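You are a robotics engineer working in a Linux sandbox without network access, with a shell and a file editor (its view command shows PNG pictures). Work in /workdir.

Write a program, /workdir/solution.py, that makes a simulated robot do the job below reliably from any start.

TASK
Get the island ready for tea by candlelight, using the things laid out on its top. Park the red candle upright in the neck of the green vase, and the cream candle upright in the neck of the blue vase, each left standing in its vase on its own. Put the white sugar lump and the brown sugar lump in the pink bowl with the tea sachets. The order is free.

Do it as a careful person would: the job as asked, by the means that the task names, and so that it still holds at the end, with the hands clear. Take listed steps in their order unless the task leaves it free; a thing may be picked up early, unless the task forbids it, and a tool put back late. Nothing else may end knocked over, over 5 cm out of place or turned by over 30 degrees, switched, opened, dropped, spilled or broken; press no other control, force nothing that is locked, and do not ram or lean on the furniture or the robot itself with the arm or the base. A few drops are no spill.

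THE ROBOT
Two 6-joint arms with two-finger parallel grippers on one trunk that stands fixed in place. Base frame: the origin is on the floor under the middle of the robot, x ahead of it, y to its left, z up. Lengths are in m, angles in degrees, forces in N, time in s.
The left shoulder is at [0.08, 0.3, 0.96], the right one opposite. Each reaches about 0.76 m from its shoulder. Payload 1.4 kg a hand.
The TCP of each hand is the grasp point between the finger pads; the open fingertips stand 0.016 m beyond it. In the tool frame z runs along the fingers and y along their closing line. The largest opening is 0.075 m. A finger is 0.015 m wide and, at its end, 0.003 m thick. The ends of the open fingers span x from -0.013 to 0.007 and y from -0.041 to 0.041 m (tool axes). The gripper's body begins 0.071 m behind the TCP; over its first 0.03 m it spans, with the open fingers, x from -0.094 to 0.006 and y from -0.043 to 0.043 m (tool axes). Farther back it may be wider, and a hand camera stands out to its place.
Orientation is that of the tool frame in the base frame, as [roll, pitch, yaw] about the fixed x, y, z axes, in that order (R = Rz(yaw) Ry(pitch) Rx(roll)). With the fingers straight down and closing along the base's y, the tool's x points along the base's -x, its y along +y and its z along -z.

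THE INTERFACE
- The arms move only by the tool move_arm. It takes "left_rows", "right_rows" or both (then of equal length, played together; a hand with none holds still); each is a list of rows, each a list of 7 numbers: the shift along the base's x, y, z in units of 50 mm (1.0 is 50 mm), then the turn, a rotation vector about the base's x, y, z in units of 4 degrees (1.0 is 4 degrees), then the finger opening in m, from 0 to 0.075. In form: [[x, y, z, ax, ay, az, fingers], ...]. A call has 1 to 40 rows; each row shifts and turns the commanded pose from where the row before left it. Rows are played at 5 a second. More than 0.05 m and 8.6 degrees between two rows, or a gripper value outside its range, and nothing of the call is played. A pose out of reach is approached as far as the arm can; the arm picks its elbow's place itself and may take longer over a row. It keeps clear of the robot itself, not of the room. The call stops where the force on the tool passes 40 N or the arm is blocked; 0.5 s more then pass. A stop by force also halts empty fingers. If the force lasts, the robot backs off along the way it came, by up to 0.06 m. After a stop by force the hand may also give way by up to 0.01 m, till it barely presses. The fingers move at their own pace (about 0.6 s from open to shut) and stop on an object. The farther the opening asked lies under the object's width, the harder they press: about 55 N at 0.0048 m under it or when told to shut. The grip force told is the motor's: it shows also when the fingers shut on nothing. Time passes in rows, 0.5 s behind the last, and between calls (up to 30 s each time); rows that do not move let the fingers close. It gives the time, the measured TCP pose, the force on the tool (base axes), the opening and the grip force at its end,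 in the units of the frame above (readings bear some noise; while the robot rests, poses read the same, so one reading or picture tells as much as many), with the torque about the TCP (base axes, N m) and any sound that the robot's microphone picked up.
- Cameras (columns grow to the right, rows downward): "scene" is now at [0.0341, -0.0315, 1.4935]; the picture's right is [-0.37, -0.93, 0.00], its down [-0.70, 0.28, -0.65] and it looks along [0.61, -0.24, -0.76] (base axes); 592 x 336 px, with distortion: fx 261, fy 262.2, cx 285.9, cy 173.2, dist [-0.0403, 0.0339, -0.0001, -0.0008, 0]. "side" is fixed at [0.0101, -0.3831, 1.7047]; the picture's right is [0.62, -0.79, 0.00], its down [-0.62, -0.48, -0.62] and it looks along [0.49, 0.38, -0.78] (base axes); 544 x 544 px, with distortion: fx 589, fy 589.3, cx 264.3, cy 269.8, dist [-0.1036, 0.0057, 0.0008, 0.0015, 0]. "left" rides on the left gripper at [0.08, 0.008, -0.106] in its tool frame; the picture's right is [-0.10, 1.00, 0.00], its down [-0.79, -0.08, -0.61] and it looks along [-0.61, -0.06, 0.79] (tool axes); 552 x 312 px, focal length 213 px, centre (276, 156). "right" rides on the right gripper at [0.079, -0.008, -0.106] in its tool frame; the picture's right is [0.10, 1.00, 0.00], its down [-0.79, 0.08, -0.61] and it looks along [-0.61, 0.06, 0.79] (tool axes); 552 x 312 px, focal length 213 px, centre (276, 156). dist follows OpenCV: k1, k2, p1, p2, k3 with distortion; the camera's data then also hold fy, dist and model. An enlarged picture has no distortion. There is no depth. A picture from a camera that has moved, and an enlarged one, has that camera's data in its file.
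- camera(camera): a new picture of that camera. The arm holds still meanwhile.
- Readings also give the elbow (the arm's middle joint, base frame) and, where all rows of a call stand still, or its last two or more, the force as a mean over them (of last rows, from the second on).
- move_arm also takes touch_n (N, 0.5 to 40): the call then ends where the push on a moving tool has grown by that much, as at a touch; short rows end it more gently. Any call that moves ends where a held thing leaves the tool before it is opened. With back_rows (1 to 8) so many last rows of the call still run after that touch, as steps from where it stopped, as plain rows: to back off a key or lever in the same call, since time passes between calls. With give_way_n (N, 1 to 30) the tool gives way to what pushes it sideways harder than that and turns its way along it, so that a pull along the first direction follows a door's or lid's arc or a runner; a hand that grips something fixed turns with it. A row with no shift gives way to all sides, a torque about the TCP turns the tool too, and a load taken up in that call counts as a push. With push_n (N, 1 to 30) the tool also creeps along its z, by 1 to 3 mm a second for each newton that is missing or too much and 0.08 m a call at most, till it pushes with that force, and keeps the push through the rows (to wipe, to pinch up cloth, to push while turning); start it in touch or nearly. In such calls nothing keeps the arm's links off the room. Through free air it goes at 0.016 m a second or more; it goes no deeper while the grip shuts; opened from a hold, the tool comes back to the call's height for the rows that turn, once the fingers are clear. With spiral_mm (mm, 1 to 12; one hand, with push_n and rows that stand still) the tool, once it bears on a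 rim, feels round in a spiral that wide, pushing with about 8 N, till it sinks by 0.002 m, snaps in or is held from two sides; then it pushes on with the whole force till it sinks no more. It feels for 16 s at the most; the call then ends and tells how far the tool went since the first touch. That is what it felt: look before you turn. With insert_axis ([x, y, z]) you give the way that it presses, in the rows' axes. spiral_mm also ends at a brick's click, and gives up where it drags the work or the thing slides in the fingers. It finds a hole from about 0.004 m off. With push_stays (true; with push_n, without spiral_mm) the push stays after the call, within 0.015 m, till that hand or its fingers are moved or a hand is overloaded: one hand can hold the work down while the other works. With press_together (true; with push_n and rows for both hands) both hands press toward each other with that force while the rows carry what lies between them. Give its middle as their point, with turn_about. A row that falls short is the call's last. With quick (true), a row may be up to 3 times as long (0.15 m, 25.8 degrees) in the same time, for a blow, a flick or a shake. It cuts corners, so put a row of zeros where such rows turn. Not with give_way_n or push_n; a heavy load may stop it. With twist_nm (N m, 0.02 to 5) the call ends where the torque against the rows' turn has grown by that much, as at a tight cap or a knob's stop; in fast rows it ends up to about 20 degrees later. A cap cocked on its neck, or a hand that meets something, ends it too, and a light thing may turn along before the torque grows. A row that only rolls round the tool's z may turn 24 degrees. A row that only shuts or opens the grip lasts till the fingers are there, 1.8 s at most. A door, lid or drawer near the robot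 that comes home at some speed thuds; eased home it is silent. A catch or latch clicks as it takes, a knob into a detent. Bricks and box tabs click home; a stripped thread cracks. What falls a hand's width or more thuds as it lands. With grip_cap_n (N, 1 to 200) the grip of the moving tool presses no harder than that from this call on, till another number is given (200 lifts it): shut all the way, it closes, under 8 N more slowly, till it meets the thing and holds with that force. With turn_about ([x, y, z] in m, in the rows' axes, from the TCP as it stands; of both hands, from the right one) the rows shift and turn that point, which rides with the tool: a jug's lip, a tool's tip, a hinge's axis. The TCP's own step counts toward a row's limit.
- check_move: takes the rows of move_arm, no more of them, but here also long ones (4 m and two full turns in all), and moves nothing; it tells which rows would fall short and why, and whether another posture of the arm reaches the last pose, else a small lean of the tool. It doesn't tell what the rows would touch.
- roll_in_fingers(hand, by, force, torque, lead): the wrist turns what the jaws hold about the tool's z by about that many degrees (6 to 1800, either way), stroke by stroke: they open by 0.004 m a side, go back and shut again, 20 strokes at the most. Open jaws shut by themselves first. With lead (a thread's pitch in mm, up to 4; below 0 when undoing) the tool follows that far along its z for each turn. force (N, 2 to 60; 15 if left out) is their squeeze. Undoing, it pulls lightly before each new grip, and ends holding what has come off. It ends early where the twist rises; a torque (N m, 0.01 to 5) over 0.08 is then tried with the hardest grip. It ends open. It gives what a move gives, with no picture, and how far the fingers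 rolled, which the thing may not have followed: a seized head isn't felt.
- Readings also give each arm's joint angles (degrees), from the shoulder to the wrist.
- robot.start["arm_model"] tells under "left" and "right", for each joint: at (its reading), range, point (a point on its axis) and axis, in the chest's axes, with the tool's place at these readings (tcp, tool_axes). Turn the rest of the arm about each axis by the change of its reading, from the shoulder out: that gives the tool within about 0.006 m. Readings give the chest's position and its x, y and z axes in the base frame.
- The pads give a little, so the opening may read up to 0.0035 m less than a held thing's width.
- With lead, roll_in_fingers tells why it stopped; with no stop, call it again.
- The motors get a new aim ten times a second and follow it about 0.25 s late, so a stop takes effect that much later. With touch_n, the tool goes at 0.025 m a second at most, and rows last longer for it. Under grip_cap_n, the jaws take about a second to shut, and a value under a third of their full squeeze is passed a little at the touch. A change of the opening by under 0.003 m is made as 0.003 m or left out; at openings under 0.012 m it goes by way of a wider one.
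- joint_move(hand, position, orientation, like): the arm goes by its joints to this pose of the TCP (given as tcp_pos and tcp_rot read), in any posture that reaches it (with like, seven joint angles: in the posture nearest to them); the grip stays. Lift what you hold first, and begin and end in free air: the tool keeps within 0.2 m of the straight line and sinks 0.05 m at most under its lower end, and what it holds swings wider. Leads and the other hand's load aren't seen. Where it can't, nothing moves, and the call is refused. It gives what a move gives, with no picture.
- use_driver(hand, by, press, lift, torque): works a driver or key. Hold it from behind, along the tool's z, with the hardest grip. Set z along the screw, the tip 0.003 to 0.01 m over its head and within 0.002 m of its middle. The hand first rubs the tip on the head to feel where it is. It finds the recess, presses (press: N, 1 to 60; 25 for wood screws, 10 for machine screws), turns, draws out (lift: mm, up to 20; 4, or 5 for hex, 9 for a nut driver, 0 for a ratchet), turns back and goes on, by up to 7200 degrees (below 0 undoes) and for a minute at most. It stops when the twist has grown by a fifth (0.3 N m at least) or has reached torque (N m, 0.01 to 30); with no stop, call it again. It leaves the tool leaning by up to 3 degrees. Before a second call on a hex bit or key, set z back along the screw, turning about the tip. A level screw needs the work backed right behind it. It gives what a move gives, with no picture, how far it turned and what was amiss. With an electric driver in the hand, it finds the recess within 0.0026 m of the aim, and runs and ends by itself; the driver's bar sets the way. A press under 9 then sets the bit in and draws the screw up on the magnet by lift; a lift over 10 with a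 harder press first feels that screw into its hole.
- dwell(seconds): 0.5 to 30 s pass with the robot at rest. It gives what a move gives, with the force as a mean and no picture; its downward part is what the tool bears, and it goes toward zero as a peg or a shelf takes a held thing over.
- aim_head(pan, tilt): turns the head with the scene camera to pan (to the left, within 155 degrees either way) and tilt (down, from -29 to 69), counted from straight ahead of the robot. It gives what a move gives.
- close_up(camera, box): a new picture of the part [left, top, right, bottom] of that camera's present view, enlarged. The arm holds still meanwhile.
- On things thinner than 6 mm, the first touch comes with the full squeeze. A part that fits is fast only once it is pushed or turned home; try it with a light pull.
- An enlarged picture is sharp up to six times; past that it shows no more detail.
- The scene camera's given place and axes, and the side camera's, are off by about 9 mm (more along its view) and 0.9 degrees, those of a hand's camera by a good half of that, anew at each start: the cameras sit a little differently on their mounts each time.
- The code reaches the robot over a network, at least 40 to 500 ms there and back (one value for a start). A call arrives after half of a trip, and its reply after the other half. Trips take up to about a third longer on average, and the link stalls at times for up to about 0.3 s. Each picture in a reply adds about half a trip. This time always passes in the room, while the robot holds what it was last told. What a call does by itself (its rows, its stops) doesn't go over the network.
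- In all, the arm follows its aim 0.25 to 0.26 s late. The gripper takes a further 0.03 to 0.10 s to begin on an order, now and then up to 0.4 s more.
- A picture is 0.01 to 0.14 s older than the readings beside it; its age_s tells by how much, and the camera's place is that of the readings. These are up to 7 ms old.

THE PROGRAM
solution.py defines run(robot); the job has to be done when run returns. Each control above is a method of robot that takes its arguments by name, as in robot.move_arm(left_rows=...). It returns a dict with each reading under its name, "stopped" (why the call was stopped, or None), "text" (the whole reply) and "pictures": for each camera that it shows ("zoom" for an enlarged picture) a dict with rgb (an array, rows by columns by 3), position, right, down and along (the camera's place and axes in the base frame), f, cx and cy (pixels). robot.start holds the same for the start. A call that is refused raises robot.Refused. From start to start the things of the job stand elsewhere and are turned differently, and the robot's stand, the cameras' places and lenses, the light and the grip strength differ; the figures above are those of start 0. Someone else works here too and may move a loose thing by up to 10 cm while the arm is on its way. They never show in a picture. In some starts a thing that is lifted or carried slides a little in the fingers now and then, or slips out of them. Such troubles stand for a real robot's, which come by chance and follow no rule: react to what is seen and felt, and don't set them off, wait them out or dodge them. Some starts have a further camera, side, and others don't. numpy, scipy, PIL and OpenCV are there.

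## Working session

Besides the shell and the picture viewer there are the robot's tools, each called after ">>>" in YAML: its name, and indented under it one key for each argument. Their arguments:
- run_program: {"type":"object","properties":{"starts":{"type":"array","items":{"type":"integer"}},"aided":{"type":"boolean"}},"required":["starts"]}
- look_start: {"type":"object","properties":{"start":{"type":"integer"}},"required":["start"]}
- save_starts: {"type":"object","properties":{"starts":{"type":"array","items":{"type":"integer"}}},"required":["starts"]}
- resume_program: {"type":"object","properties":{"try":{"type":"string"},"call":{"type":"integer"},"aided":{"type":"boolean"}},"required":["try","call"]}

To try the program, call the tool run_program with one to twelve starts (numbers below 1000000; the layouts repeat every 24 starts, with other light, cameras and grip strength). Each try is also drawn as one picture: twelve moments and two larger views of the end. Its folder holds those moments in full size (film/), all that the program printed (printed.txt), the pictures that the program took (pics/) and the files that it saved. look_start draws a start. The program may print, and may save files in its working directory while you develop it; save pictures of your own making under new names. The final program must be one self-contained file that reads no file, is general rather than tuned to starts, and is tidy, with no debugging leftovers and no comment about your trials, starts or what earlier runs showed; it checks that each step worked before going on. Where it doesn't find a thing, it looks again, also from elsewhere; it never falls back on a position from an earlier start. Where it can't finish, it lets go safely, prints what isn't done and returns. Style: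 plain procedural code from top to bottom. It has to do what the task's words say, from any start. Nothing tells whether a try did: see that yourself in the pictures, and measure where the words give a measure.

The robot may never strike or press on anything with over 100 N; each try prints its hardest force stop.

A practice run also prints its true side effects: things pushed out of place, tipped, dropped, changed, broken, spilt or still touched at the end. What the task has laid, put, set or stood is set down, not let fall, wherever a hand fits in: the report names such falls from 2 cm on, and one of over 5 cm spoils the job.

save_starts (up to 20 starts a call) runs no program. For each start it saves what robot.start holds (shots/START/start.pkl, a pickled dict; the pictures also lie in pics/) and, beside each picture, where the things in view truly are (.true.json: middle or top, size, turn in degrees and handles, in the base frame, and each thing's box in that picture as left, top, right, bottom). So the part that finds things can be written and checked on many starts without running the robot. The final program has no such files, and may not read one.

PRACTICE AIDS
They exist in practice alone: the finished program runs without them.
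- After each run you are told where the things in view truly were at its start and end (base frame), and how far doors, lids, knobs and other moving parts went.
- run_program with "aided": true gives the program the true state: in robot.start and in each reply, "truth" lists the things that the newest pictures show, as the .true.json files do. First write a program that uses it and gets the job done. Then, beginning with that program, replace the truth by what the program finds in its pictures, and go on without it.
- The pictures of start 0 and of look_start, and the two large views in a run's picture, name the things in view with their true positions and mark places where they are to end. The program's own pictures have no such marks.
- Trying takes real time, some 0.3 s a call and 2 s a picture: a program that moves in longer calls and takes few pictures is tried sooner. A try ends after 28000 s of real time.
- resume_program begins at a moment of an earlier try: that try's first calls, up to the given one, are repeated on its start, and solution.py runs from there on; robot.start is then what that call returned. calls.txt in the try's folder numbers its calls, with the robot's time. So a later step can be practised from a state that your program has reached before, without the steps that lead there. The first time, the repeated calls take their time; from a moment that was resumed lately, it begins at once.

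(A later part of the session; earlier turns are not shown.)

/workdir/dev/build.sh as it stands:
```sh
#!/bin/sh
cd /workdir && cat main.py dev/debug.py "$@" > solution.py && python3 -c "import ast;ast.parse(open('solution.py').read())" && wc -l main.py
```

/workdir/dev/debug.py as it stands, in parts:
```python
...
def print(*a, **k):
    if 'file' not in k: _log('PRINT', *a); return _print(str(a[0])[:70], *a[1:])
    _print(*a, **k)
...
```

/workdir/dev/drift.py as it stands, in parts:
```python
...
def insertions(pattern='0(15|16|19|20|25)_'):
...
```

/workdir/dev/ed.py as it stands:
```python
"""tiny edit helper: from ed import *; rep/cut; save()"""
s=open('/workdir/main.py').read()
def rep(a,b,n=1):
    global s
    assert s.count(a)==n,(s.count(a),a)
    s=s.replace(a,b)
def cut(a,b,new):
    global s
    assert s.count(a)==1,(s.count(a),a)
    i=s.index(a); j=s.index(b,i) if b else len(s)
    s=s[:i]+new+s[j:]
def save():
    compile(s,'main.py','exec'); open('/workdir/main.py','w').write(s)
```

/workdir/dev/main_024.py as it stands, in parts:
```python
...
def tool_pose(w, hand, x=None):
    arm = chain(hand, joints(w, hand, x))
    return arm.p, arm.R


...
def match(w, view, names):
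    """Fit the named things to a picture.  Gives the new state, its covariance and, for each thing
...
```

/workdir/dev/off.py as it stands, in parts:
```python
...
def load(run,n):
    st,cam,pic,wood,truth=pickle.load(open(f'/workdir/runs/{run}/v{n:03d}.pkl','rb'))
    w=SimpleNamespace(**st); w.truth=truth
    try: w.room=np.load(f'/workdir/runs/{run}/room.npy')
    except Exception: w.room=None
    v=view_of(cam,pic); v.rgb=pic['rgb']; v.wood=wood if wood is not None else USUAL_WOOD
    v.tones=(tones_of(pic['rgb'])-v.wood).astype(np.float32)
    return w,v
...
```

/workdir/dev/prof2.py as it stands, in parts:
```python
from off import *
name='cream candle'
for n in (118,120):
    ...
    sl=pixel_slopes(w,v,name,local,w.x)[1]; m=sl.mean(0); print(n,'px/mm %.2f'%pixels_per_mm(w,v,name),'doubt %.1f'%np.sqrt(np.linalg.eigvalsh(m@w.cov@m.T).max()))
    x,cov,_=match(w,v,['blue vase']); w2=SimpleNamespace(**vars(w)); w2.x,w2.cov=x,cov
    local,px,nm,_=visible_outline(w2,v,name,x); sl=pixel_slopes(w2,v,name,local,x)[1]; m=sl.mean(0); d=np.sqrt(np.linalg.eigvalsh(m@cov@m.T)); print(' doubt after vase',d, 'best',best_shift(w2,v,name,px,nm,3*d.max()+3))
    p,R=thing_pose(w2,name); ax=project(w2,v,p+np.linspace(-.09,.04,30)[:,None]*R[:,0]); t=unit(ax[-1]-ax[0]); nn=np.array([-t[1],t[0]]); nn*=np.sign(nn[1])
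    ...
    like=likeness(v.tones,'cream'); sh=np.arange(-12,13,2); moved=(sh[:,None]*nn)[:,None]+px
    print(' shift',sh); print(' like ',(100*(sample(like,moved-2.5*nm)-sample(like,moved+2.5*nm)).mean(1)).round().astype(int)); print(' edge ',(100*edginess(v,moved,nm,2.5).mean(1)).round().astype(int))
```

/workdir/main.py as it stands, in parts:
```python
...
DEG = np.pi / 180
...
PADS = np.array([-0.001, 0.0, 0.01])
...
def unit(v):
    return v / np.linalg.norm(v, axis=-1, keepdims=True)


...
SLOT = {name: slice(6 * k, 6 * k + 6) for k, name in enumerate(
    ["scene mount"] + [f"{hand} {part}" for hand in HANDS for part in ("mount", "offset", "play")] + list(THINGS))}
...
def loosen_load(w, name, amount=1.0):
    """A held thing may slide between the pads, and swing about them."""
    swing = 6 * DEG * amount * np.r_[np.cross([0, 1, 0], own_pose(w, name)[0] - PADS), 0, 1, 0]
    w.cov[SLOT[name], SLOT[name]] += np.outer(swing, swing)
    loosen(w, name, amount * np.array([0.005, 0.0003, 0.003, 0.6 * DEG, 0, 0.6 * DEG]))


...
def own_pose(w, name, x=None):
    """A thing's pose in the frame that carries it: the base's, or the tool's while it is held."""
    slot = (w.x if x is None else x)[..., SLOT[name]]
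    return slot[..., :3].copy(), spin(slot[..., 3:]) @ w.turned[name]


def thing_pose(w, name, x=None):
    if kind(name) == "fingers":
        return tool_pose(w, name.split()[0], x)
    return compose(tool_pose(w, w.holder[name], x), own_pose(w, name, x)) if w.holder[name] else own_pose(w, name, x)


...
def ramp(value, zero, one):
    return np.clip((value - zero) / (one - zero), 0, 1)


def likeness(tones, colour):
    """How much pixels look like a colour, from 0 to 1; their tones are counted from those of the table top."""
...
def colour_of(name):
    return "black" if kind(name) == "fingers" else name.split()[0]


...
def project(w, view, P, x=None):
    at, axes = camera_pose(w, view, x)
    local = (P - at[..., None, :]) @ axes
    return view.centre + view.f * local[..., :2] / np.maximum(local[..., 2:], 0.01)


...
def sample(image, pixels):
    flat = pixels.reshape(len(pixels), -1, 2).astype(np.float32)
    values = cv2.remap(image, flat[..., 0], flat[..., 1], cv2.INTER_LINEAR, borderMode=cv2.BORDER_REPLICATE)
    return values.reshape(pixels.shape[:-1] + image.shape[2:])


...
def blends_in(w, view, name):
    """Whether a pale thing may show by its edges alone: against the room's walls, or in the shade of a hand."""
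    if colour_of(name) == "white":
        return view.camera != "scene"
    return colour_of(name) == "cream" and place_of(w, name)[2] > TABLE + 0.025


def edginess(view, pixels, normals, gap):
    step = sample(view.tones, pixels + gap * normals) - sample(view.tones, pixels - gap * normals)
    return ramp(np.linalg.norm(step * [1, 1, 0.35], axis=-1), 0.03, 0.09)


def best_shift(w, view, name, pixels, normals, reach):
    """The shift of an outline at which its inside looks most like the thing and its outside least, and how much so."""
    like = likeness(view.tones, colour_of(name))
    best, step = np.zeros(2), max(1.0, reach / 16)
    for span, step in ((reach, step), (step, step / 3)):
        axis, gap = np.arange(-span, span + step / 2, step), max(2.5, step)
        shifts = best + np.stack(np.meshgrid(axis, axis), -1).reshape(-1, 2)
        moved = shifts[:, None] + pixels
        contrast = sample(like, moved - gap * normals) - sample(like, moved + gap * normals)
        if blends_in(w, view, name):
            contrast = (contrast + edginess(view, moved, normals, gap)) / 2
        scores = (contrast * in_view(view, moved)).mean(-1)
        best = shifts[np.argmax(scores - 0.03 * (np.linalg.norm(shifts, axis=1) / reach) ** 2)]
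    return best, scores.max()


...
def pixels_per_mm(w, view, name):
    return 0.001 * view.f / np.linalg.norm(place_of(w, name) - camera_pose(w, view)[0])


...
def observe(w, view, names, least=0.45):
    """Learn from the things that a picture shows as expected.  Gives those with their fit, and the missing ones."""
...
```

```bash
cd /workdir/dev; cat > shade.py <<'E'
from drift import *
import inspect
name='cream candle'
src=inspect.getsource(M.best_shift)
def sharp(view,pixels,normals,gap):
    t=[sample(view.tones,pixels+k*gap*normals)*[1,1,.35] for k in (1,-1,-3)]
    return ramp(np.linalg.norm(t[0]-t[1],axis=-1)-np.linalg.norm(t[1]-t[2],axis=-1)*RIDGE,.03,.09)
RIDGE=1
def make(pen,ridge):
    s=src.replace('0.03 * (np',f'{pen} * (np')
    if ridge: s=s.replace('edginess(','sharp(')
    g=dict(vars(M)); g['sharp']=sharp; exec(s,g); return g['best_shift']
V={'now':make(.03,0),'pen':make(.15,0),'ridge':make(.03,1),'both':make(.15,1)}
part=int(sys.argv[1]); res={k:[] for k in V}; ids=[]
for c in [c for c in insertions() if c['name']==name][part::2]:
    for n in c['views'][:6] if '025' not in c['run'] else c['views'][:4]:
        w,v=load(c['run'],n); hand=c['hand']
        if c['run'].startswith('025') and n>120: continue
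        x0,cov0,R0=w.x.copy(),w.cov.copy(),w.turned[name]
        M.best_shift=V['both']; observe(w,v,['blue vase',name]); at=lambda: project(w,v,(lambda p,R:p+np.array([[-.1],[.03]])*R[:,0])(*thing_pose(w,name)))
        ref=at(); t=unit(ref[1]-ref[0]); nn=np.array([-t[1],t[0]]); sc=pixels_per_mm(w,v,name); ids.append((c['run'],n,v.camera))
        for k,f in V.items():
            M.best_shift=f; out=[]
            for sw in (-2,0,2):
                w.x,w.cov=x0.copy(),cov0.copy(); p,_=own_pose(w,name)
                w.x[SLOT[name]]+=sw*DEG*np.r_[np.cross([0,1,0],p-PADS),0,1,0]; loosen_load(w,name,.35)
                seen=observe(w,v,['blue vase',name])[0]; out.append(((at()-ref)@nn)[0]/sc if name in seen else np.nan)
            res[k].append(out)
pickle.dump((ids,res),open(f'/tmp/shade{part}.pkl','wb'))
E
cat > shade_rep.py <<'E'
import pickle,numpy as np
P=[pickle.load(open(f'/tmp/shade{k}.pkl','rb')) for k in (0,1)]; ids=P[0][0]+P[1][0]; cam=np.array([i[2]=='scene' for i in ids])
for k in P[0][1]:
    r=np.array(P[0][1][k]+P[1][1][k])
    print(k,*[f"{l}: n {m.sum()*3} unseen {np.isnan(r[m]).sum()} >2mm {(abs(r[m])>2).sum()} >5mm {(abs(r[m])>5).sum()} |" for l,m in (('hand',~cam),('head',cam))])
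    print('    ',[(ids[i][0][:3]+ids[i][0][9:],ids[i][1],r[i].round().tolist()) for i in np.flatnonzero((abs(r)>5).any(1))][:6])
E
export OMP_NUM_THREADS=1 OPENBLAS_NUM_THREADS=1; (python3 shade.py 0 & python3 shade.py 1; wait); python3 shade_rep.py
```

```text
now hand: n 438 unseen 3 >2mm 19 >5mm 9 | head: n 435 unseen 0 >2mm 3 >5mm 0 |
     [('015135', 118, [0.0, 0.0, -6.0]), ('015135', 120, [27.0, 26.0, 26.0]), ('015135', 122, [42.0, -1.0, -1.0]), ('025493', 120, [-20.0, -20.0, 0.0]), ('019235', 56, [0.0, 0.0, -7.0]), ('019235', 58, [1.0, 0.0, -7.0])]
pen hand: n 438 unseen 1 >2mm 15 >5mm 5 | head: n 435 unseen 0 >2mm 3 >5mm 0 |
     [('015135', 118, [0.0, 0.0, -7.0]), ('015135', 122, [9.0, -1.0, -1.0]), ('015141', 68, [0.0, 0.0, -11.0]), ('019235', 56, [0.0, 0.0, -7.0]), ('019237', 99, [0.0, 0.0, -7.0])]
ridge hand: n 438 unseen 2 >2mm 10 >5mm 6 | head: n 435 unseen 0 >2mm 3 >5mm 0 |
     [('015135', 120, [26.0, nan, 26.0]), ('015135', 122, [42.0, -1.0, 9.0]), ('019236', 131, [0.0, 0.0, -8.0]), ('019235', 56, [0.0, -0.0, -8.0])]
both hand: n 438 unseen 0 >2mm 12 >5mm 6 | head: n 435 unseen 0 >2mm 3 >5mm 0 |
     [('015135', 118, [0.0, 0.0, -7.0]), ('015135', 122, [9.0, -1.0, 9.0]), ('019236', 135, [0.0, -1.0, 9.0]), ('015141', 68, [0.0, 0.0, -12.0]), ('019235', 56, [0.0, -0.0, -6.0])]
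```

```bash
cd /workdir/dev && python3 - <<'E'
from ed import *
rep('''    """The shift of an outline at which its inside looks most like the thing and its outside least, and how much so."""
    like = likeness(view.tones, colour_of(name))
    best, step = np.zeros(2), max(1.0, reach / 16)
''','''    """The shift of an outline at which its inside looks most like the thing and its outside least, and how much so.
    The lit half of a pale thing can pass for the whole, so a long shift has to fit it much better."""
    like, pale = likeness(view.tones, colour_of(name)), blends_in(w, view, name)
    best, step = np.zeros(2), max(1.0, reach / 16)
''')
rep('''        if blends_in(w, view, name):
            contrast =''','''        if pale:
            contrast =''')
rep('''scores - 0.03 * (np''','''scores - (0.15 if pale else 0.03) * (np''')
save()
E
awk 'length>120' ../main.py | wc -l; head -30 swingtest.py | cut -c1-170; head -24 alonetest.py | cut -c1-170; cd ..; for f in runs/0{15,16,19,20}_*/log.txt; do grep -A1 ">> set_down" $f | grep plan_spot | awk -v r=$(dirname $f | cut -c6-) '{print $NF, r}'; done | sort -rn | awk 'NR<=8{printf "%s(%s) ",$1,$2} END{print NR}'
```

```text
0
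"""replay check_load calls offline with the present SWINGS"""
import re,glob,sys
from off import *
import main as M
for pre in sys.argv[1:]:
  for d in sorted(glob.glob(f'/workdir/runs/{pre}*')):
    run=d.split('/')[-1]; cur=None; out=[]
    for l in open(d+'/log.txt'):
        m=re.search(r'>> (\w+) (\w+) (.*)',l)
        if m: cur=m.groups()
        m=re.search(r'check_load v(\d+) (\w+ candle) \[(.*?)\] -> \[(.*?)\] turn \[(.*?)\]',l)
        if not m or cur[0]=='pick': continue
        n=int(m.group(1)); k=3 if cur[0]=='stand_in_vase' else 2; name=m.group(2)
        L=[load(run,i) for i in range(n-k+1,n+1)]; w=L[-1][0]; views=iter([v for _,v in L])
        M.take_picture=lambda *a,**k: next(views)
        R0=own_pose(w,name)[1]
        check_load(w,cur[1],name,[None]*(k-1),SWINGS)
        t=np.degrees(Rotation.from_matrix(own_pose(w,name)[1]@R0.T).as_rotvec())[1]; old=float(re.findall(r'-?\d+\.\d*',m.group(5))[1])
        out.append(f'v{n}:{old:.0f}>{t:.0f}' if abs(t-old)>1 or abs(t)>8 else '.')
    print(run,*out,flush=True)
import re,glob,sys,collections,pickle
from off import *
R=[]
for pre in sys.argv[2:]:
  for d in sorted(glob.glob(f'../runs/{pre}*')):
    cur=None; run=d.split('/')[-1]
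    for l in open(d+'/log.txt'):
        m=re.search(r'>> (\w+)(.*)',l)
        if m:
            cur=None
            if m.group(1)=='pick': cur=' '.join(m.group(2).split()[1:3]); hand=m.group(2).split()[0]; k=0
            continue
        if not cur: continue
        m=re.search(r'\] v(\d+) (\w+) f(\d+) (.*)',l)
        if not m or m.group(2)=='scene': continue
        k+=1
        if k==1: continue
        n=int(m.group(1)); w,v=load(run,n)
        if cur not in w.turned: continue
        rel=lambda x: thing_pose(w,cur,x)[0]-tool_pose(w,hand,x)[0]
        x0,c0=w.x,w.cov
        xa,_,qa=match(w,v,[cur])
        seen,_=observe(w,v,[t for t in THINGS if kind(t)!='lump' or t not in w.placed])
        R.append((cur,run,n,k,float(qa.get(cur,-1)),float(seen.get(cur,0)),(rel(xa)-rel(w.x))*1000))
2.61(016_start125) 0.39(019_start235) 0.37(015_start139) 0.30(019_start237) 0.26(019_start218) 0.24(019_start237) 0.24(015_start141) 0.20(019_start235) 98
```

```bash
cd /workdir/dev; export OMP_NUM_THREADS=1 OPENBLAS_NUM_THREADS=1; cat > lumptest.py <<'E'
import re,glob
from off import *
import main_024 as O
R=[]
for d in sorted(glob.glob('../runs/019*')+glob.glob('../runs/020*')):
    on=False; run=d.split('/')[-1]
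    for l in open(d+'/log.txt'):
        if '>> ' in l: on='>> pick' in l and 'white' in l
        m=re.search(r'\] v(\d+) (left|right) f',l)
        if on and m:
            w,v=load(run,int(m.group(1)))
            if 'white lump' not in w.turned: continue
            xa,_,qa=match(w,v,['white lump']); xb,_,qb=O.match(w,v,['white lump']); rel=lambda x: thing_pose(w,'white lump',x)[0]-tool_pose(w,v.camera,x)[0]
            R.append((qa.get('white lump',-1),qb.get('white lump',-1),np.linalg.norm(rel(xa)-rel(xb))*1000))
R=np.array(R); print(len(R),'new<.45',(R[:,0]<.45).sum(),'old<.45',(R[:,1]<.45).sum(),'max dq',abs(R[:,0]-R[:,1]).max().round(2),'max mm',R[:,2].max().round(1))
E
(python3 lumptest.py & timeout 560 python3 swingtest.py 016_start125 019_start23 025 | grep ">" | tr '\n' ';'; wait)
```

```text
120 new<.45 0 old<.45 0 max dq 0.02 max mm 0.9
016_start125 . v79:-0>-50 v86:-49>-49 . . . . .;
```

```bash
cd /workdir; cp main.py dev/main_026.py; sh dev/build.sh
```

```text
1586 main.py
```

>>> run_program:
  starts: [505,506,517,523,525,527,530,541,547,549,554,565]

```text
start 505: the program ran to its end; ended at 582 s after 290 calls; force stops 0; side effects: none; picture: runs/026_start505/film.png
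truly, at the start (base frame, m): dinner candle middle [0.495, -0.34, 0.92], turned -180.0 degrees; dinner candle middle [0.495, -0.26, 0.92], turned -180.0 degrees; sugar lump middle [0.441, -0.119, 0.917], turned 39.0 degrees; tea bowl middle [0.768, -0.305, 0.955], turned 180.0 degrees; brown sugar lump middle [0.4, -0.568, 0.917], turned 147.0 degrees; vase middle [0.55, -0.45, 0.99], turned -180.0 degrees; vase middle [0.55, -0.16, 0.99], turned -180.0 degrees; near island cupboard door middle [0.375, -0.375, 0.508], turned to 0.0 degrees (shut 0.0, open 100.0)
truly, at the end (base frame, m): dinner candle middle [0.552, -0.448, 1.019], turned -131.0 degrees; dinner candle middle [0.548, -0.162, 1.019], turned -170.0 degrees; sugar lump middle [0.759, -0.296, 0.974], turned -130.0 degrees; tea bowl middle [0.768, -0.305, 0.955], turned 180.0 degrees; brown sugar lump middle [0.757, -0.32, 0.972], turned 50.0 degrees
truly, parts that move: near island cupboard door turns from 0 (shut) to 100 (open) degrees: 0 at the start, 0 to 0 on the way, 0 at the end; rear left hob knob turns from 0 (shut) to 150 (open) degrees: 0 at the start, 0 to 0 on the way, 0 at the end
calls 290 pics 129 t 581.6 cpu 52

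start 506: the program ran to its end; ended at 575 s after 284 calls; force stops 0; side effects: none; picture: runs/026_start506/film.png
truly, at the start (base frame, m): dinner candle middle [0.545, 0.21, 0.92], turned -180.0 degrees; dinner candle middle [0.545, 0.29, 0.92], turned -180.0 degrees; sugar lump middle [0.447, 0.34, 0.917], turned 157.0 degrees; tea bowl middle [0.818, 0.245, 0.955], turned 180.0 degrees; brown sugar lump middle [0.445, 0.104, 0.917], turned 78.0 degrees; vase middle [0.6, 0.39, 0.99], turned -180.0 degrees; front left burner cap middle [0.64, -0.365, 0.941], turned -180.0 degrees; vase middle [0.6, 0.1, 0.99], turned -180.0 degrees; top island drawer middle [0.619, -0.52, 0.761], slid to 0.0 (shut 0.0, open 0.445); front right hob knob middle [0.497, -0.665, 0.928], turned to 0.0 degrees (shut 0.0, open 150.0); near island cupboard door middle [0.425, 0.175, 0.508], turned to 0.0 degrees (shut 0.0, open 100.0); left pan support middle [0.74, -0.365, 0.942], turned -90.0 degrees
truly, at the end (base frame, m): dinner candle middle [0.599, 0.101, 1.019], turned -106.0 degrees; dinner candle middle [0.601, 0.39, 1.019], turned -126.0 degrees; sugar lump middle [0.791, 0.255, 0.973], turned 47.0 degrees; tea bowl middle [0.818, 0.245, 0.955], turned 180.0 degrees; brown sugar lump middle [0.8, 0.238, 0.972], turned 77.0 degrees; rear right hob knob middle [0.497, -0.595, 0.928], turned to 0.0 degrees (shut 0.0, open 150.0); front left hob knob middle [0.497, -0.525, 0.928], turned to 0.0 degrees (shut 0.0, open 150.0); front right hob knob middle [0.497, -0.665, 0.928], turned to 0.0 degrees (shut 0.0, open 150.0); rear left hob knob middle [0.497, -0.455, 0.928], turned to 0.0 degrees (shut 0.0, open 150.0)
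truly, parts that move: top island drawer slides from 0 (shut) to 445 (open) mm: 0 at the start, 0 to 0 on the way, 0 at the end; front right hob knob turns from 0 (shut) to 150 (open) degrees: 0 at the start, 0 to 0 on the way, 0 at the end; near island cupboard door turns from 0 (shut) to 100 (open) degrees: 0 at the start, 0 to 0 on the way, 0 at the end; front left hob knob turns from 0 (shut) to 150 (open) degrees: 0 at the start, 0 to 0 on the way, 0 at the end; rear right hob knob turns from 0 (shut) to 150 (open) degrees: 0 at the start, 0 to 0 on the way, 0 at the end; rear left hob knob turns from 0 (shut) to 150 (open) degrees: 0 at the start, 0 to 0 on the way, 0 at the end
calls 284 pics 129 t 574.2 cpu 50

start 517: the program ran to its end; ended at 589 s after 284 calls; force stops 0; side effects: none; picture: runs/026_start517/film.png
truly, at the start (base frame, m): dinner candle middle [0.545, 0.21, 0.92], turned -180.0 degrees; vase top [0.6, 0.1, 0.914], turned -180.0 degrees; dinner candle middle [0.545, 0.29, 0.92], turned -180.0 degrees; vase top [0.6, 0.39, 0.914], turned -180.0 degrees; sugar lump middle [0.423, 0.395, 0.917], turned -159.0 degrees; tea bowl middle [0.818, 0.245, 0.955], turned 180.0 degrees; brown sugar lump middle [0.439, -0.006, 0.917], turned -126.0 degrees; rear left hob knob middle [0.497, -0.455, 0.928], turned to 0.0 degrees (shut 0.0, open 150.0); front left hob knob middle [0.497, -0.525, 0.928], turned to 0.0 degrees (shut 0.0, open 150.0); vase middle [0.6, 0.39, 0.99], turned -180.0 degrees; front left burner cap middle [0.64, -0.365, 0.941], turned -180.0 degrees; rear right hob knob middle [0.497, -0.595, 0.928], turned to 0.0 degrees (shut 0.0, open 150.0); vase middle [0.6, 0.1, 0.99], turned -180.0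 degrees; top island drawer middle [0.619, -0.52, 0.761], slid to 0.0 (shut 0.0, open 0.445); front right hob knob middle [0.497, -0.665, 0.928], turned to 0.0 degrees (shut 0.0, open 150.0); near island cupboard door middle [0.425, 0.175, 0.508], turned to 0.0 degrees (shut 0.0, open 100.0)
truly, at the end (base frame, m): dinner candle middle [0.6, 0.102, 1.019], turned -171.0 degrees; vase top [0.6, 0.1, 0.914], turned -180.0 degrees; dinner candle middle [0.605, 0.388, 1.019], turned -94.0 degrees; vase top [0.6, 0.39, 0.914], turned -180.0 degrees; sugar lump middle [0.793, 0.252, 0.973], turned 46.0 degrees; tea bowl middle [0.818, 0.245, 0.955], turned 180.0 degrees; brown sugar lump middle [0.806, 0.238, 0.973], turned -101.0 degrees; rear right hob knob middle [0.497, -0.595, 0.928], turned to 0.0 degrees (shut 0.0, open 150.0); front left hob knob middle [0.497, -0.525, 0.928], turned to 0.0 degrees (shut 0.0, open 150.0); front right hob knob middle [0.497, -0.665, 0.928], turned to 0.0 degrees (shut 0.0, open 150.0); rear left hob knob middle [0.497, -0.455, 0.928], turned to 0.0 degrees (shut 0.0, open 150.0)
truly, parts that move: rear left hob knob turns from 0 (shut) to 150 (open) degrees: 0 at the start, 0 to 0 on the way, 0 at the end; front left hob knob turns from 0 (shut) to 150 (open) degrees: 0 at the start, 0 to 0 on the way, 0 at the end; rear right hob knob turns from 0 (shut) to 150 (open) degrees: 0 at the start, 0 to 0 on the way, 0 at the end; top island drawer slides from 0 (shut) to 445 (open) mm: 0 at the start, 0 to 0 on the way, 0 at the end; front right hob knob turns from 0 (shut) to 150 (open) degrees: 0 at the start, 0 to 0 on the way, 0 at the end; near island cupboard door turns from 0 (shut) to 100 (open) degrees: 0 at the start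, 0 to 0 on the way, 0 at the end
calls 284 pics 129 t 588.5 cpu 49

start 523: the program ran to its end; ended at 587 s after 310 calls; force stops 0; side effects: none; picture: runs/026_start523/film.png
truly, at the start (base frame, m): dinner candle middle [0.59, 0.11, 0.92], turned -135.0 degrees; dinner candle middle [0.534, 0.166, 0.92], turned -135.0 degrees; sugar lump middle [0.421, 0.113, 0.917], turned 146.0 degrees; tea bowl middle [0.759, 0.327, 0.955], turned -135.0 degrees; brown sugar lump middle [0.665, -0.112, 0.917], turned -96.0 degrees; vase middle [0.502, 0.276, 0.99], turned -135.0 degrees
truly, at the end (base frame, m): dinner candle middle [0.709, 0.073, 1.019], turned -128.0 degrees; dinner candle middle [0.503, 0.277, 1.019], turned -119.0 degrees; sugar lump middle [0.76, 0.342, 0.975], turned 95.0 degrees; tea bowl middle [0.759, 0.327, 0.955], turned -135.0 degrees; brown sugar lump middle [0.755, 0.316, 0.973], turned -85.0 degrees
truly, parts that move: near island cupboard door turns from 0 (shut) to 100 (open) degrees: 0 at the start, 0 to 0 on the way, 0 at the end
calls 310 pics 125 t 586.4 cpu 57

start 525: the program ran to its end; ended at 516 s after 260 calls; force stops 0; side effects: none; picture: runs/026_start525/film.png
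truly, at the start (base frame, m): dinner candle middle [0.59, 0.11, 0.92], turned -135.0 degrees; dinner candle middle [0.534, 0.166, 0.92], turned -135.0 degrees; sugar lump middle [0.428, 0.207, 0.917], turned -172.0 degrees; tea bowl middle [0.759, 0.327, 0.955], turned -135.0 degrees; brown sugar lump middle [0.599, -0.004, 0.917], turned -90.0 degrees; vase middle [0.502, 0.276, 0.99], turned -135.0 degrees
truly, at the end (base frame, m): dinner candle middle [0.708, 0.072, 1.019], turned -129.0 degrees; dinner candle middle [0.506, 0.275, 1.019], turned -119.0 degrees; sugar lump middle [0.761, 0.342, 0.975], turned -107.0 degrees; tea bowl middle [0.759, 0.327, 0.955], turned -135.0 degrees; brown sugar lump middle [0.76, 0.315, 0.972], turned -93.0 degrees
truly, parts that move: near island cupboard door turns from 0 (shut) to 100 (open) degrees: 0 at the start, 0 to 0 on the way, 0 at the end
calls 260 pics 115 t 515.4 cpu 49

start 527: the program ran to its end; ended at 615 s after 301 calls; force stops 0; side effects: none; picture: runs/026_start527/film.png
truly, at the start (base frame, m): dinner candle middle [0.495, -0.09, 0.92], turned -180.0 degrees; dinner candle middle [0.495, -0.01, 0.92], turned -180.0 degrees; vase top [0.55, 0.09, 0.914], turned -180.0 degrees; sugar lump middle [0.422, 0.118, 0.917], turned 0.0 degrees; tea bowl middle [0.768, -0.055, 0.955], turned 180.0 degrees; brown sugar lump middle [0.479, -0.186, 0.917], turned -59.0 degrees; vase middle [0.55, 0.09, 0.99], turned -180.0 degrees; vase middle [0.55, -0.2, 0.99], turned -180.0 degrees; front left burner cap middle [0.59, -0.665, 0.941], turned -180.0 degrees
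truly, at the end (base frame, m): dinner candle middle [0.549, -0.2, 1.019], turned -113.0 degrees; dinner candle middle [0.55, 0.09, 1.019], turned -66.0 degrees; vase top [0.55, 0.09, 0.914], turned 180.0 degrees; sugar lump middle [0.758, -0.046, 0.973], turned -84.0 degrees; tea bowl middle [0.768, -0.055, 0.955], turned 180.0 degrees; brown sugar lump middle [0.73, -0.085, 0.951], turned -34.0 degrees; rear left hob knob middle [0.447, -0.755, 0.928], turned to 0.0 degrees (shut 0.0, open 150.0)
truly, parts that move: rear left hob knob turns from 0 (shut) to 150 (open) degrees: 0 at the start, 0 to 0 on the way, 0 at the end; near island cupboard door turns from 0 (shut) to 100 (open) degrees: 0 at the start, 0 to 0 on the way, 0 at the end
calls 301 pics 129 t 614.0 cpu 62

start 530: the program ran to its end; ended at 548 s after 291 calls; force stops 0; side effects: none; picture: runs/026_start530/film.png
truly, at the start (base frame, m): dinner candle middle [0.545, 0.21, 0.92], turned -180.0 degrees; dinner candle middle [0.545, 0.29, 0.92], turned -180.0 degrees; vase top [0.6, 0.39, 0.914], turned -180.0 degrees; sugar lump middle [0.447, 0.34, 0.917], turned 157.0 degrees; tea bowl middle [0.818, 0.245, 0.955], turned 180.0 degrees; brown sugar lump middle [0.445, 0.104, 0.917], turned 78.0 degrees; rear left hob knob middle [0.497, -0.455, 0.928], turned to 0.0 degrees (shut 0.0, open 150.0); vase middle [0.6, 0.39, 0.99], turned -180.0 degrees; front left burner cap middle [0.64, -0.365, 0.941], turned -180.0 degrees; vase middle [0.6, 0.1, 0.99], turned -180.0 degrees; top island drawer middle [0.619, -0.52, 0.761], slid to 0.0 (shut 0.0, open 0.445); near island cupboard door middle [0.425, 0.175, 0.508], turned to 0.0 degrees (shut 0.0, open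 100.0); left pan support middle [0.74, -0.365, 0.942], turned -90.0 degrees
truly, at the end (base frame, m): dinner candle middle [0.599, 0.1, 1.019], turned 165.0 degrees; dinner candle middle [0.602, 0.391, 1.019], turned -113.0 degrees; vase top [0.6, 0.39, 0.914], turned 180.0 degrees; sugar lump middle [0.795, 0.258, 0.973], turned 42.0 degrees; tea bowl middle [0.817, 0.244, 0.955], turned 177.0 degrees; brown sugar lump middle [0.796, 0.241, 0.972], turned 82.0 degrees; rear right hob knob middle [0.497, -0.595, 0.928], turned to 0.0 degrees (shut 0.0, open 150.0); front left hob knob middle [0.497, -0.525, 0.928], turned to 0.0 degrees (shut 0.0, open 150.0); front right hob knob middle [0.497, -0.665, 0.928], turned to 0.0 degrees (shut 0.0, open 150.0); rear left hob knob middle [0.497, -0.455, 0.928], turned to 0.0 degrees (shut 0.0, open 150.0)
truly, parts that move: rear left hob knob turns from 0 (shut) to 150 (open) degrees: 0 at the start, 0 to 0 on the way, 0 at the end; top island drawer slides from 0 (shut) to 445 (open) mm: 0 at the start, 0 to 0 on the way, 0 at the end; near island cupboard door turns from 0 (shut) to 100 (open) degrees: 0 at the start, 0 to 0 on the way, 0 at the end; front left hob knob turns from 0 (shut) to 150 (open) degrees: 0 at the start, 0 to 0 on the way, 0 at the end; rear right hob knob turns from 0 (shut) to 150 (open) degrees: 0 at the start, 0 to 0 on the way, 0 at the end; front right hob knob turns from 0 (shut) to 150 (open) degrees: 0 at the start, 0 to 0 on the way, 0 at the end
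setback: the red candle moved
calls 291 pics 139 t 547.9 cpu 54

start 541: the program ran to its end; ended at 709 s after 295 calls; force stops 0; side effects: none; picture: runs/026_start541/film.png
truly, at the start (base frame, m): dinner candle middle [0.545, 0.21, 0.92], turned -180.0 degrees; dinner candle middle [0.545, 0.29, 0.92], turned -180.0 degrees; sugar lump middle [0.423, 0.395, 0.917], turned -159.0 degrees; tea bowl middle [0.818, 0.245, 0.955], turned 180.0 degrees; brown sugar lump middle [0.439, -0.006, 0.917], turned -126.0 degrees; rear left hob knob middle [0.497, -0.455, 0.928], turned to 0.0 degrees (shut 0.0, open 150.0); front left hob knob middle [0.497, -0.525, 0.928], turned to 0.0 degrees (shut 0.0, open 150.0); vase middle [0.6, 0.39, 0.99], turned -180.0 degrees; front left burner cap middle [0.64, -0.365, 0.941], turned -180.0 degrees; rear right hob knob middle [0.497, -0.595, 0.928], turned to 0.0 degrees (shut 0.0, open 150.0); vase middle [0.6, 0.1, 0.99], turned -180.0 degrees; top island drawer middle [0.619, -0.52, 0.761], slid to 0.0 (shut 0.0, open 0.445); front right hob knob middle [0.497, -0.665, 0.928], turned to 0.0 degrees (shut 0.0, open 150.0); near island cupboard door middle [0.425, 0.175, 0.508], turned to 0.0 degrees (shut 0.0, open 100.0); left pan support middle [0.74, -0.365, 0.942], turned -90.0 degrees
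truly, at the end (base frame, m): dinner candle middle [0.598, 0.103, 1.019], turned -176.0 degrees; dinner candle middle [0.6, 0.389, 1.019], turned -125.0 degrees; sugar lump middle [0.789, 0.247, 0.972], turned 48.0 degrees; tea bowl middle [0.817, 0.246, 0.955], turned -177.0 degrees; brown sugar lump middle [0.806, 0.235, 0.973], turned -104.0 degrees; rear right hob knob middle [0.497, -0.595, 0.928], turned to 0.0 degrees (shut 0.0, open 150.0); front right hob knob middle [0.497, -0.665, 0.928], turned to 0.0 degrees (shut 0.0, open 150.0); rear left hob knob middle [0.497, -0.455, 0.928], turned to 0.0 degrees (shut 0.0, open 150.0)
truly, parts that move: rear left hob knob turns from 0 (shut) to 150 (open) degrees: 0 at the start, 0 to 0 on the way, 0 at the end; front left hob knob turns from 0 (shut) to 150 (open) degrees: 0 at the start, 0 to 0 on the way, 0 at the end; rear right hob knob turns from 0 (shut) to 150 (open) degrees: 0 at the start, 0 to 0 on the way, 0 at the end; top island drawer slides from 0 (shut) to 445 (open) mm: 0 at the start, 0 to 0 on the way, 0 at the end; front right hob knob turns from 0 (shut) to 150 (open) degrees: 0 at the start, 0 to 0 on the way, 0 at the end; near island cupboard door turns from 0 (shut) to 100 (open) degrees: 0 at the start, 0 to 0 on the way, 0 at the end
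calls 295 pics 129 t 707.5 cpu 50

start 547: the program ran to its end; ended at 666 s after 324 calls; force stops 0; side effects: none; picture: runs/026_start547/film.png
truly, at the start (base frame, m): dinner candle middle [0.59, 0.11, 0.92], turned -135.0 degrees; dinner candle middle [0.534, 0.166, 0.92], turned -135.0 degrees; sugar lump middle [0.421, 0.113, 0.917], turned 146.0 degrees; tea bowl middle [0.759, 0.327, 0.955], turned -135.0 degrees; brown sugar lump middle [0.665, -0.112, 0.917], turned -96.0 degrees; vase middle [0.502, 0.276, 0.99], turned -135.0 degrees
truly, at the end (base frame, m): dinner candle middle [0.713, 0.07, 1.019], turned -151.0 degrees; dinner candle middle [0.501, 0.274, 1.019], turned -122.0 degrees; sugar lump middle [0.742, 0.335, 0.975], turned 95.0 degrees; tea bowl middle [0.759, 0.327, 0.955], turned -135.0 degrees; brown sugar lump middle [0.764, 0.312, 0.971], turned -48.0 degrees
truly, parts that move: near island cupboard door turns from 0 (shut) to 100 (open) degrees: 0 at the start, 0 to 0 on the way, 0 at the end
calls 324 pics 125 t 665.3 cpu 51

start 549: the program ran to its end; ended at 566 s after 293 calls; force stops 0; side effects: none; picture: runs/026_start549/film.png
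truly, at the start (base frame, m): dinner candle middle [0.59, 0.11, 0.92], turned -135.0 degrees; dinner candle middle [0.534, 0.166, 0.92], turned -135.0 degrees; sugar lump middle [0.428, 0.207, 0.917], turned -172.0 degrees; tea bowl middle [0.759, 0.327, 0.955], turned -135.0 degrees; brown sugar lump middle [0.599, -0.004, 0.917], turned -90.0 degrees; vase middle [0.502, 0.276, 0.99], turned -135.0 degrees
truly, at the end (base frame, m): dinner candle middle [0.708, 0.071, 1.019], turned -174.0 degrees; dinner candle middle [0.5, 0.278, 1.019], turned -111.0 degrees; sugar lump middle [0.762, 0.335, 0.975], turned -91.0 degrees; tea bowl middle [0.759, 0.327, 0.955], turned -135.0 degrees; brown sugar lump middle [0.76, 0.316, 0.972], turned -97.0 degrees
truly, parts that move: near island cupboard door turns from 0 (shut) to 100 (open) degrees: 0 at the start, 0 to 0 on the way, 0 at the end
setback: the cream candle is not where it was
calls 293 pics 128 t 565.6 cpu 55

start 554: the program ran to its end; ended at 639 s after 282 calls; force stops 0; side effects: none; picture: runs/026_start554/film.png
truly, at the start (base frame, m): dinner candle middle [0.545, 0.21, 0.92], turned -180.0 degrees; dinner candle middle [0.545, 0.29, 0.92], turned -180.0 degrees; sugar lump middle [0.447, 0.34, 0.917], turned 157.0 degrees; tea bowl middle [0.818, 0.245, 0.955], turned 180.0 degrees; brown sugar lump middle [0.445, 0.104, 0.917], turned 78.0 degrees; vase middle [0.6, 0.39, 0.99], turned -180.0 degrees; front left burner cap middle [0.64, -0.365, 0.941], turned -180.0 degrees; vase middle [0.6, 0.1, 0.99], turned -180.0 degrees; top island drawer middle [0.619, -0.52, 0.761], slid to 0.0 (shut 0.0, open 0.445); near island cupboard door middle [0.425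, 0.175, 0.508], turned to 0.0 degrees (shut 0.0, open 100.0); left pan support middle [0.74, -0.365, 0.942], turned -90.0 degrees
truly, at the end (base frame, m): dinner candle middle [0.598, 0.103, 1.019], turned -109.0 degrees; dinner candle middle [0.599, 0.39, 1.019], turned -82.0 degrees; sugar lump middle [0.798, 0.256, 0.974], turned 49.0 degrees; tea bowl middle [0.818, 0.245, 0.955], turned -180.0 degrees; brown sugar lump middle [0.766, 0.226, 0.957], turned 119.0 degrees; rear right hob knob middle [0.497, -0.595, 0.928], turned to 0.0 degrees (shut 0.0, open 150.0); front left hob knob middle [0.497, -0.525, 0.928], turned to 0.0 degrees (shut 0.0, open 150.0); front right hob knob middle [0.497, -0.665, 0.928], turned to 0.0 degrees (shut 0.0, open 150.0); rear left hob knob middle [0.497, -0.455, 0.928], turned to 0.0 degrees (shut 0.0, open 150.0)
truly, parts that move: top island drawer slides from 0 (shut) to 445 (open) mm: 0 at the start, 0 to 0 on the way, 0 at the end; near island cupboard door turns from 0 (shut) to 100 (open) degrees: 0 at the start, 0 to 0 on the way, 0 at the end; front left hob knob turns from 0 (shut) to 150 (open) degrees: 0 at the start, 0 to 0 on the way, 0 at the end; rear right hob knob turns from 0 (shut) to 150 (open) degrees: 0 at the start, 0 to 0 on the way, 0 at the end; rear left hob knob turns from 0 (shut) to 150 (open) degrees: 0 at the start, 0 to 0 on the way, 0 at the end; front right hob knob turns from 0 (shut) to 150 (open) degrees: 0 at the start, 0 to 0 on the way, 0 at the end
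calls 282 pics 130 t 637.4 cpu 53

start 565: the program ran to its end; ended at 613 s after 273 calls; force stops 0; side effects: none; picture: runs/026_start565/film.png
truly, at the start (base frame, m): dinner candle middle [0.545, 0.21, 0.92], turned -180.0 degrees; vase top [0.6, 0.1, 0.914], turned -180.0 degrees; dinner candle middle [0.545, 0.29, 0.92], turned -180.0 degrees; sugar lump middle [0.423, 0.395, 0.917], turned -159.0 degrees; tea bowl middle [0.818, 0.245, 0.955], turned 180.0 degrees; brown sugar lump middle [0.439, -0.006, 0.917], turned -126.0 degrees; rear left hob knob middle [0.497, -0.455, 0.928], turned to 0.0 degrees (shut 0.0, open 150.0); front left hob knob middle [0.497, -0.525, 0.928], turned to 0.0 degrees (shut 0.0, open 150.0); vase middle [0.6, 0.39, 0.99], turned -180.0 degrees; front left burner cap middle [0.64, -0.365, 0.941], turned -180.0 degrees; rear right hob knob middle [0.497, -0.595, 0.928], turned to 0.0 degrees (shut 0.0, open 150.0); vase middle [0.6, 0.1, 0.99], turned -180.0 degrees; top island drawer middle [0.619, -0.52, 0.761], slid to 0.0 (shut 0.0, open 0.445); near island cupboard door middle [0.425, 0.175, 0.508], turned to 0.0 degrees (shut 0.0, open 100.0); left pan support middle [0.74, -0.365, 0.942], turned -90.0 degrees
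truly, at the end (base frame, m): dinner candle middle [0.601, 0.1, 1.019], turned -173.0 degrees; vase top [0.6, 0.1, 0.914], turned 180.0 degrees; dinner candle middle [0.603, 0.388, 1.019], turned -155.0 degrees; sugar lump middle [0.798, 0.254, 0.973], turned 49.0 degrees; tea bowl middle [0.818, 0.245, 0.955], turned 180.0 degrees; brown sugar lump middle [0.803, 0.237, 0.973], turned -96.0 degrees; rear right hob knob middle [0.497, -0.595, 0.928], turned to 0.0 degrees (shut 0.0, open 150.0); front right hob knob middle [0.497, -0.665, 0.928], turned to 0.0 degrees (shut 0.0, open 150.0); rear left hob knob middle [0.497, -0.455, 0.928], turned to 0.0 degrees (shut 0.0, open 150.0)
truly, parts that move: rear left hob knob turns from 0 (shut) to 150 (open) degrees: 0 at the start, 0 to 0 on the way, 0 at the end; front left hob knob turns from 0 (shut) to 150 (open) degrees: 0 at the start, 0 to 0 on the way, 0 at the end; rear right hob knob turns from 0 (shut) to 150 (open) degrees: 0 at the start, 0 to 0 on the way, 0 at the end; top island drawer slides from 0 (shut) to 445 (open) mm: 0 at the start, 0 to 0 on the way, 0 at the end; near island cupboard door turns from 0 (shut) to 100 (open) degrees: 0 at the start, 0 to 0 on the way, 0 at the end; front right hob knob turns from 0 (shut) to 150 (open) degrees: 0 at the start, 0 to 0 on the way, 0 at the end
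calls 273 pics 130 t 612.1 cpu 55
```

```bash
cd /workdir && cp main.py solution.py && md5sum main.py solution.py dev/main_026.py && wc -l solution.py && grep -nE "open\(|pickle|np\.load|imwrite|truth|debug|TODO" solution.py; python3 -m py_compile solution.py && echo ok
```

```text
f622aa99919a08747c842fb140c1fc20  main.py
f622aa99919a08747c842fb140c1fc20  solution.py
f622aa99919a08747c842fb140c1fc20  dev/main_026.py
1586 solution.py
ok
```

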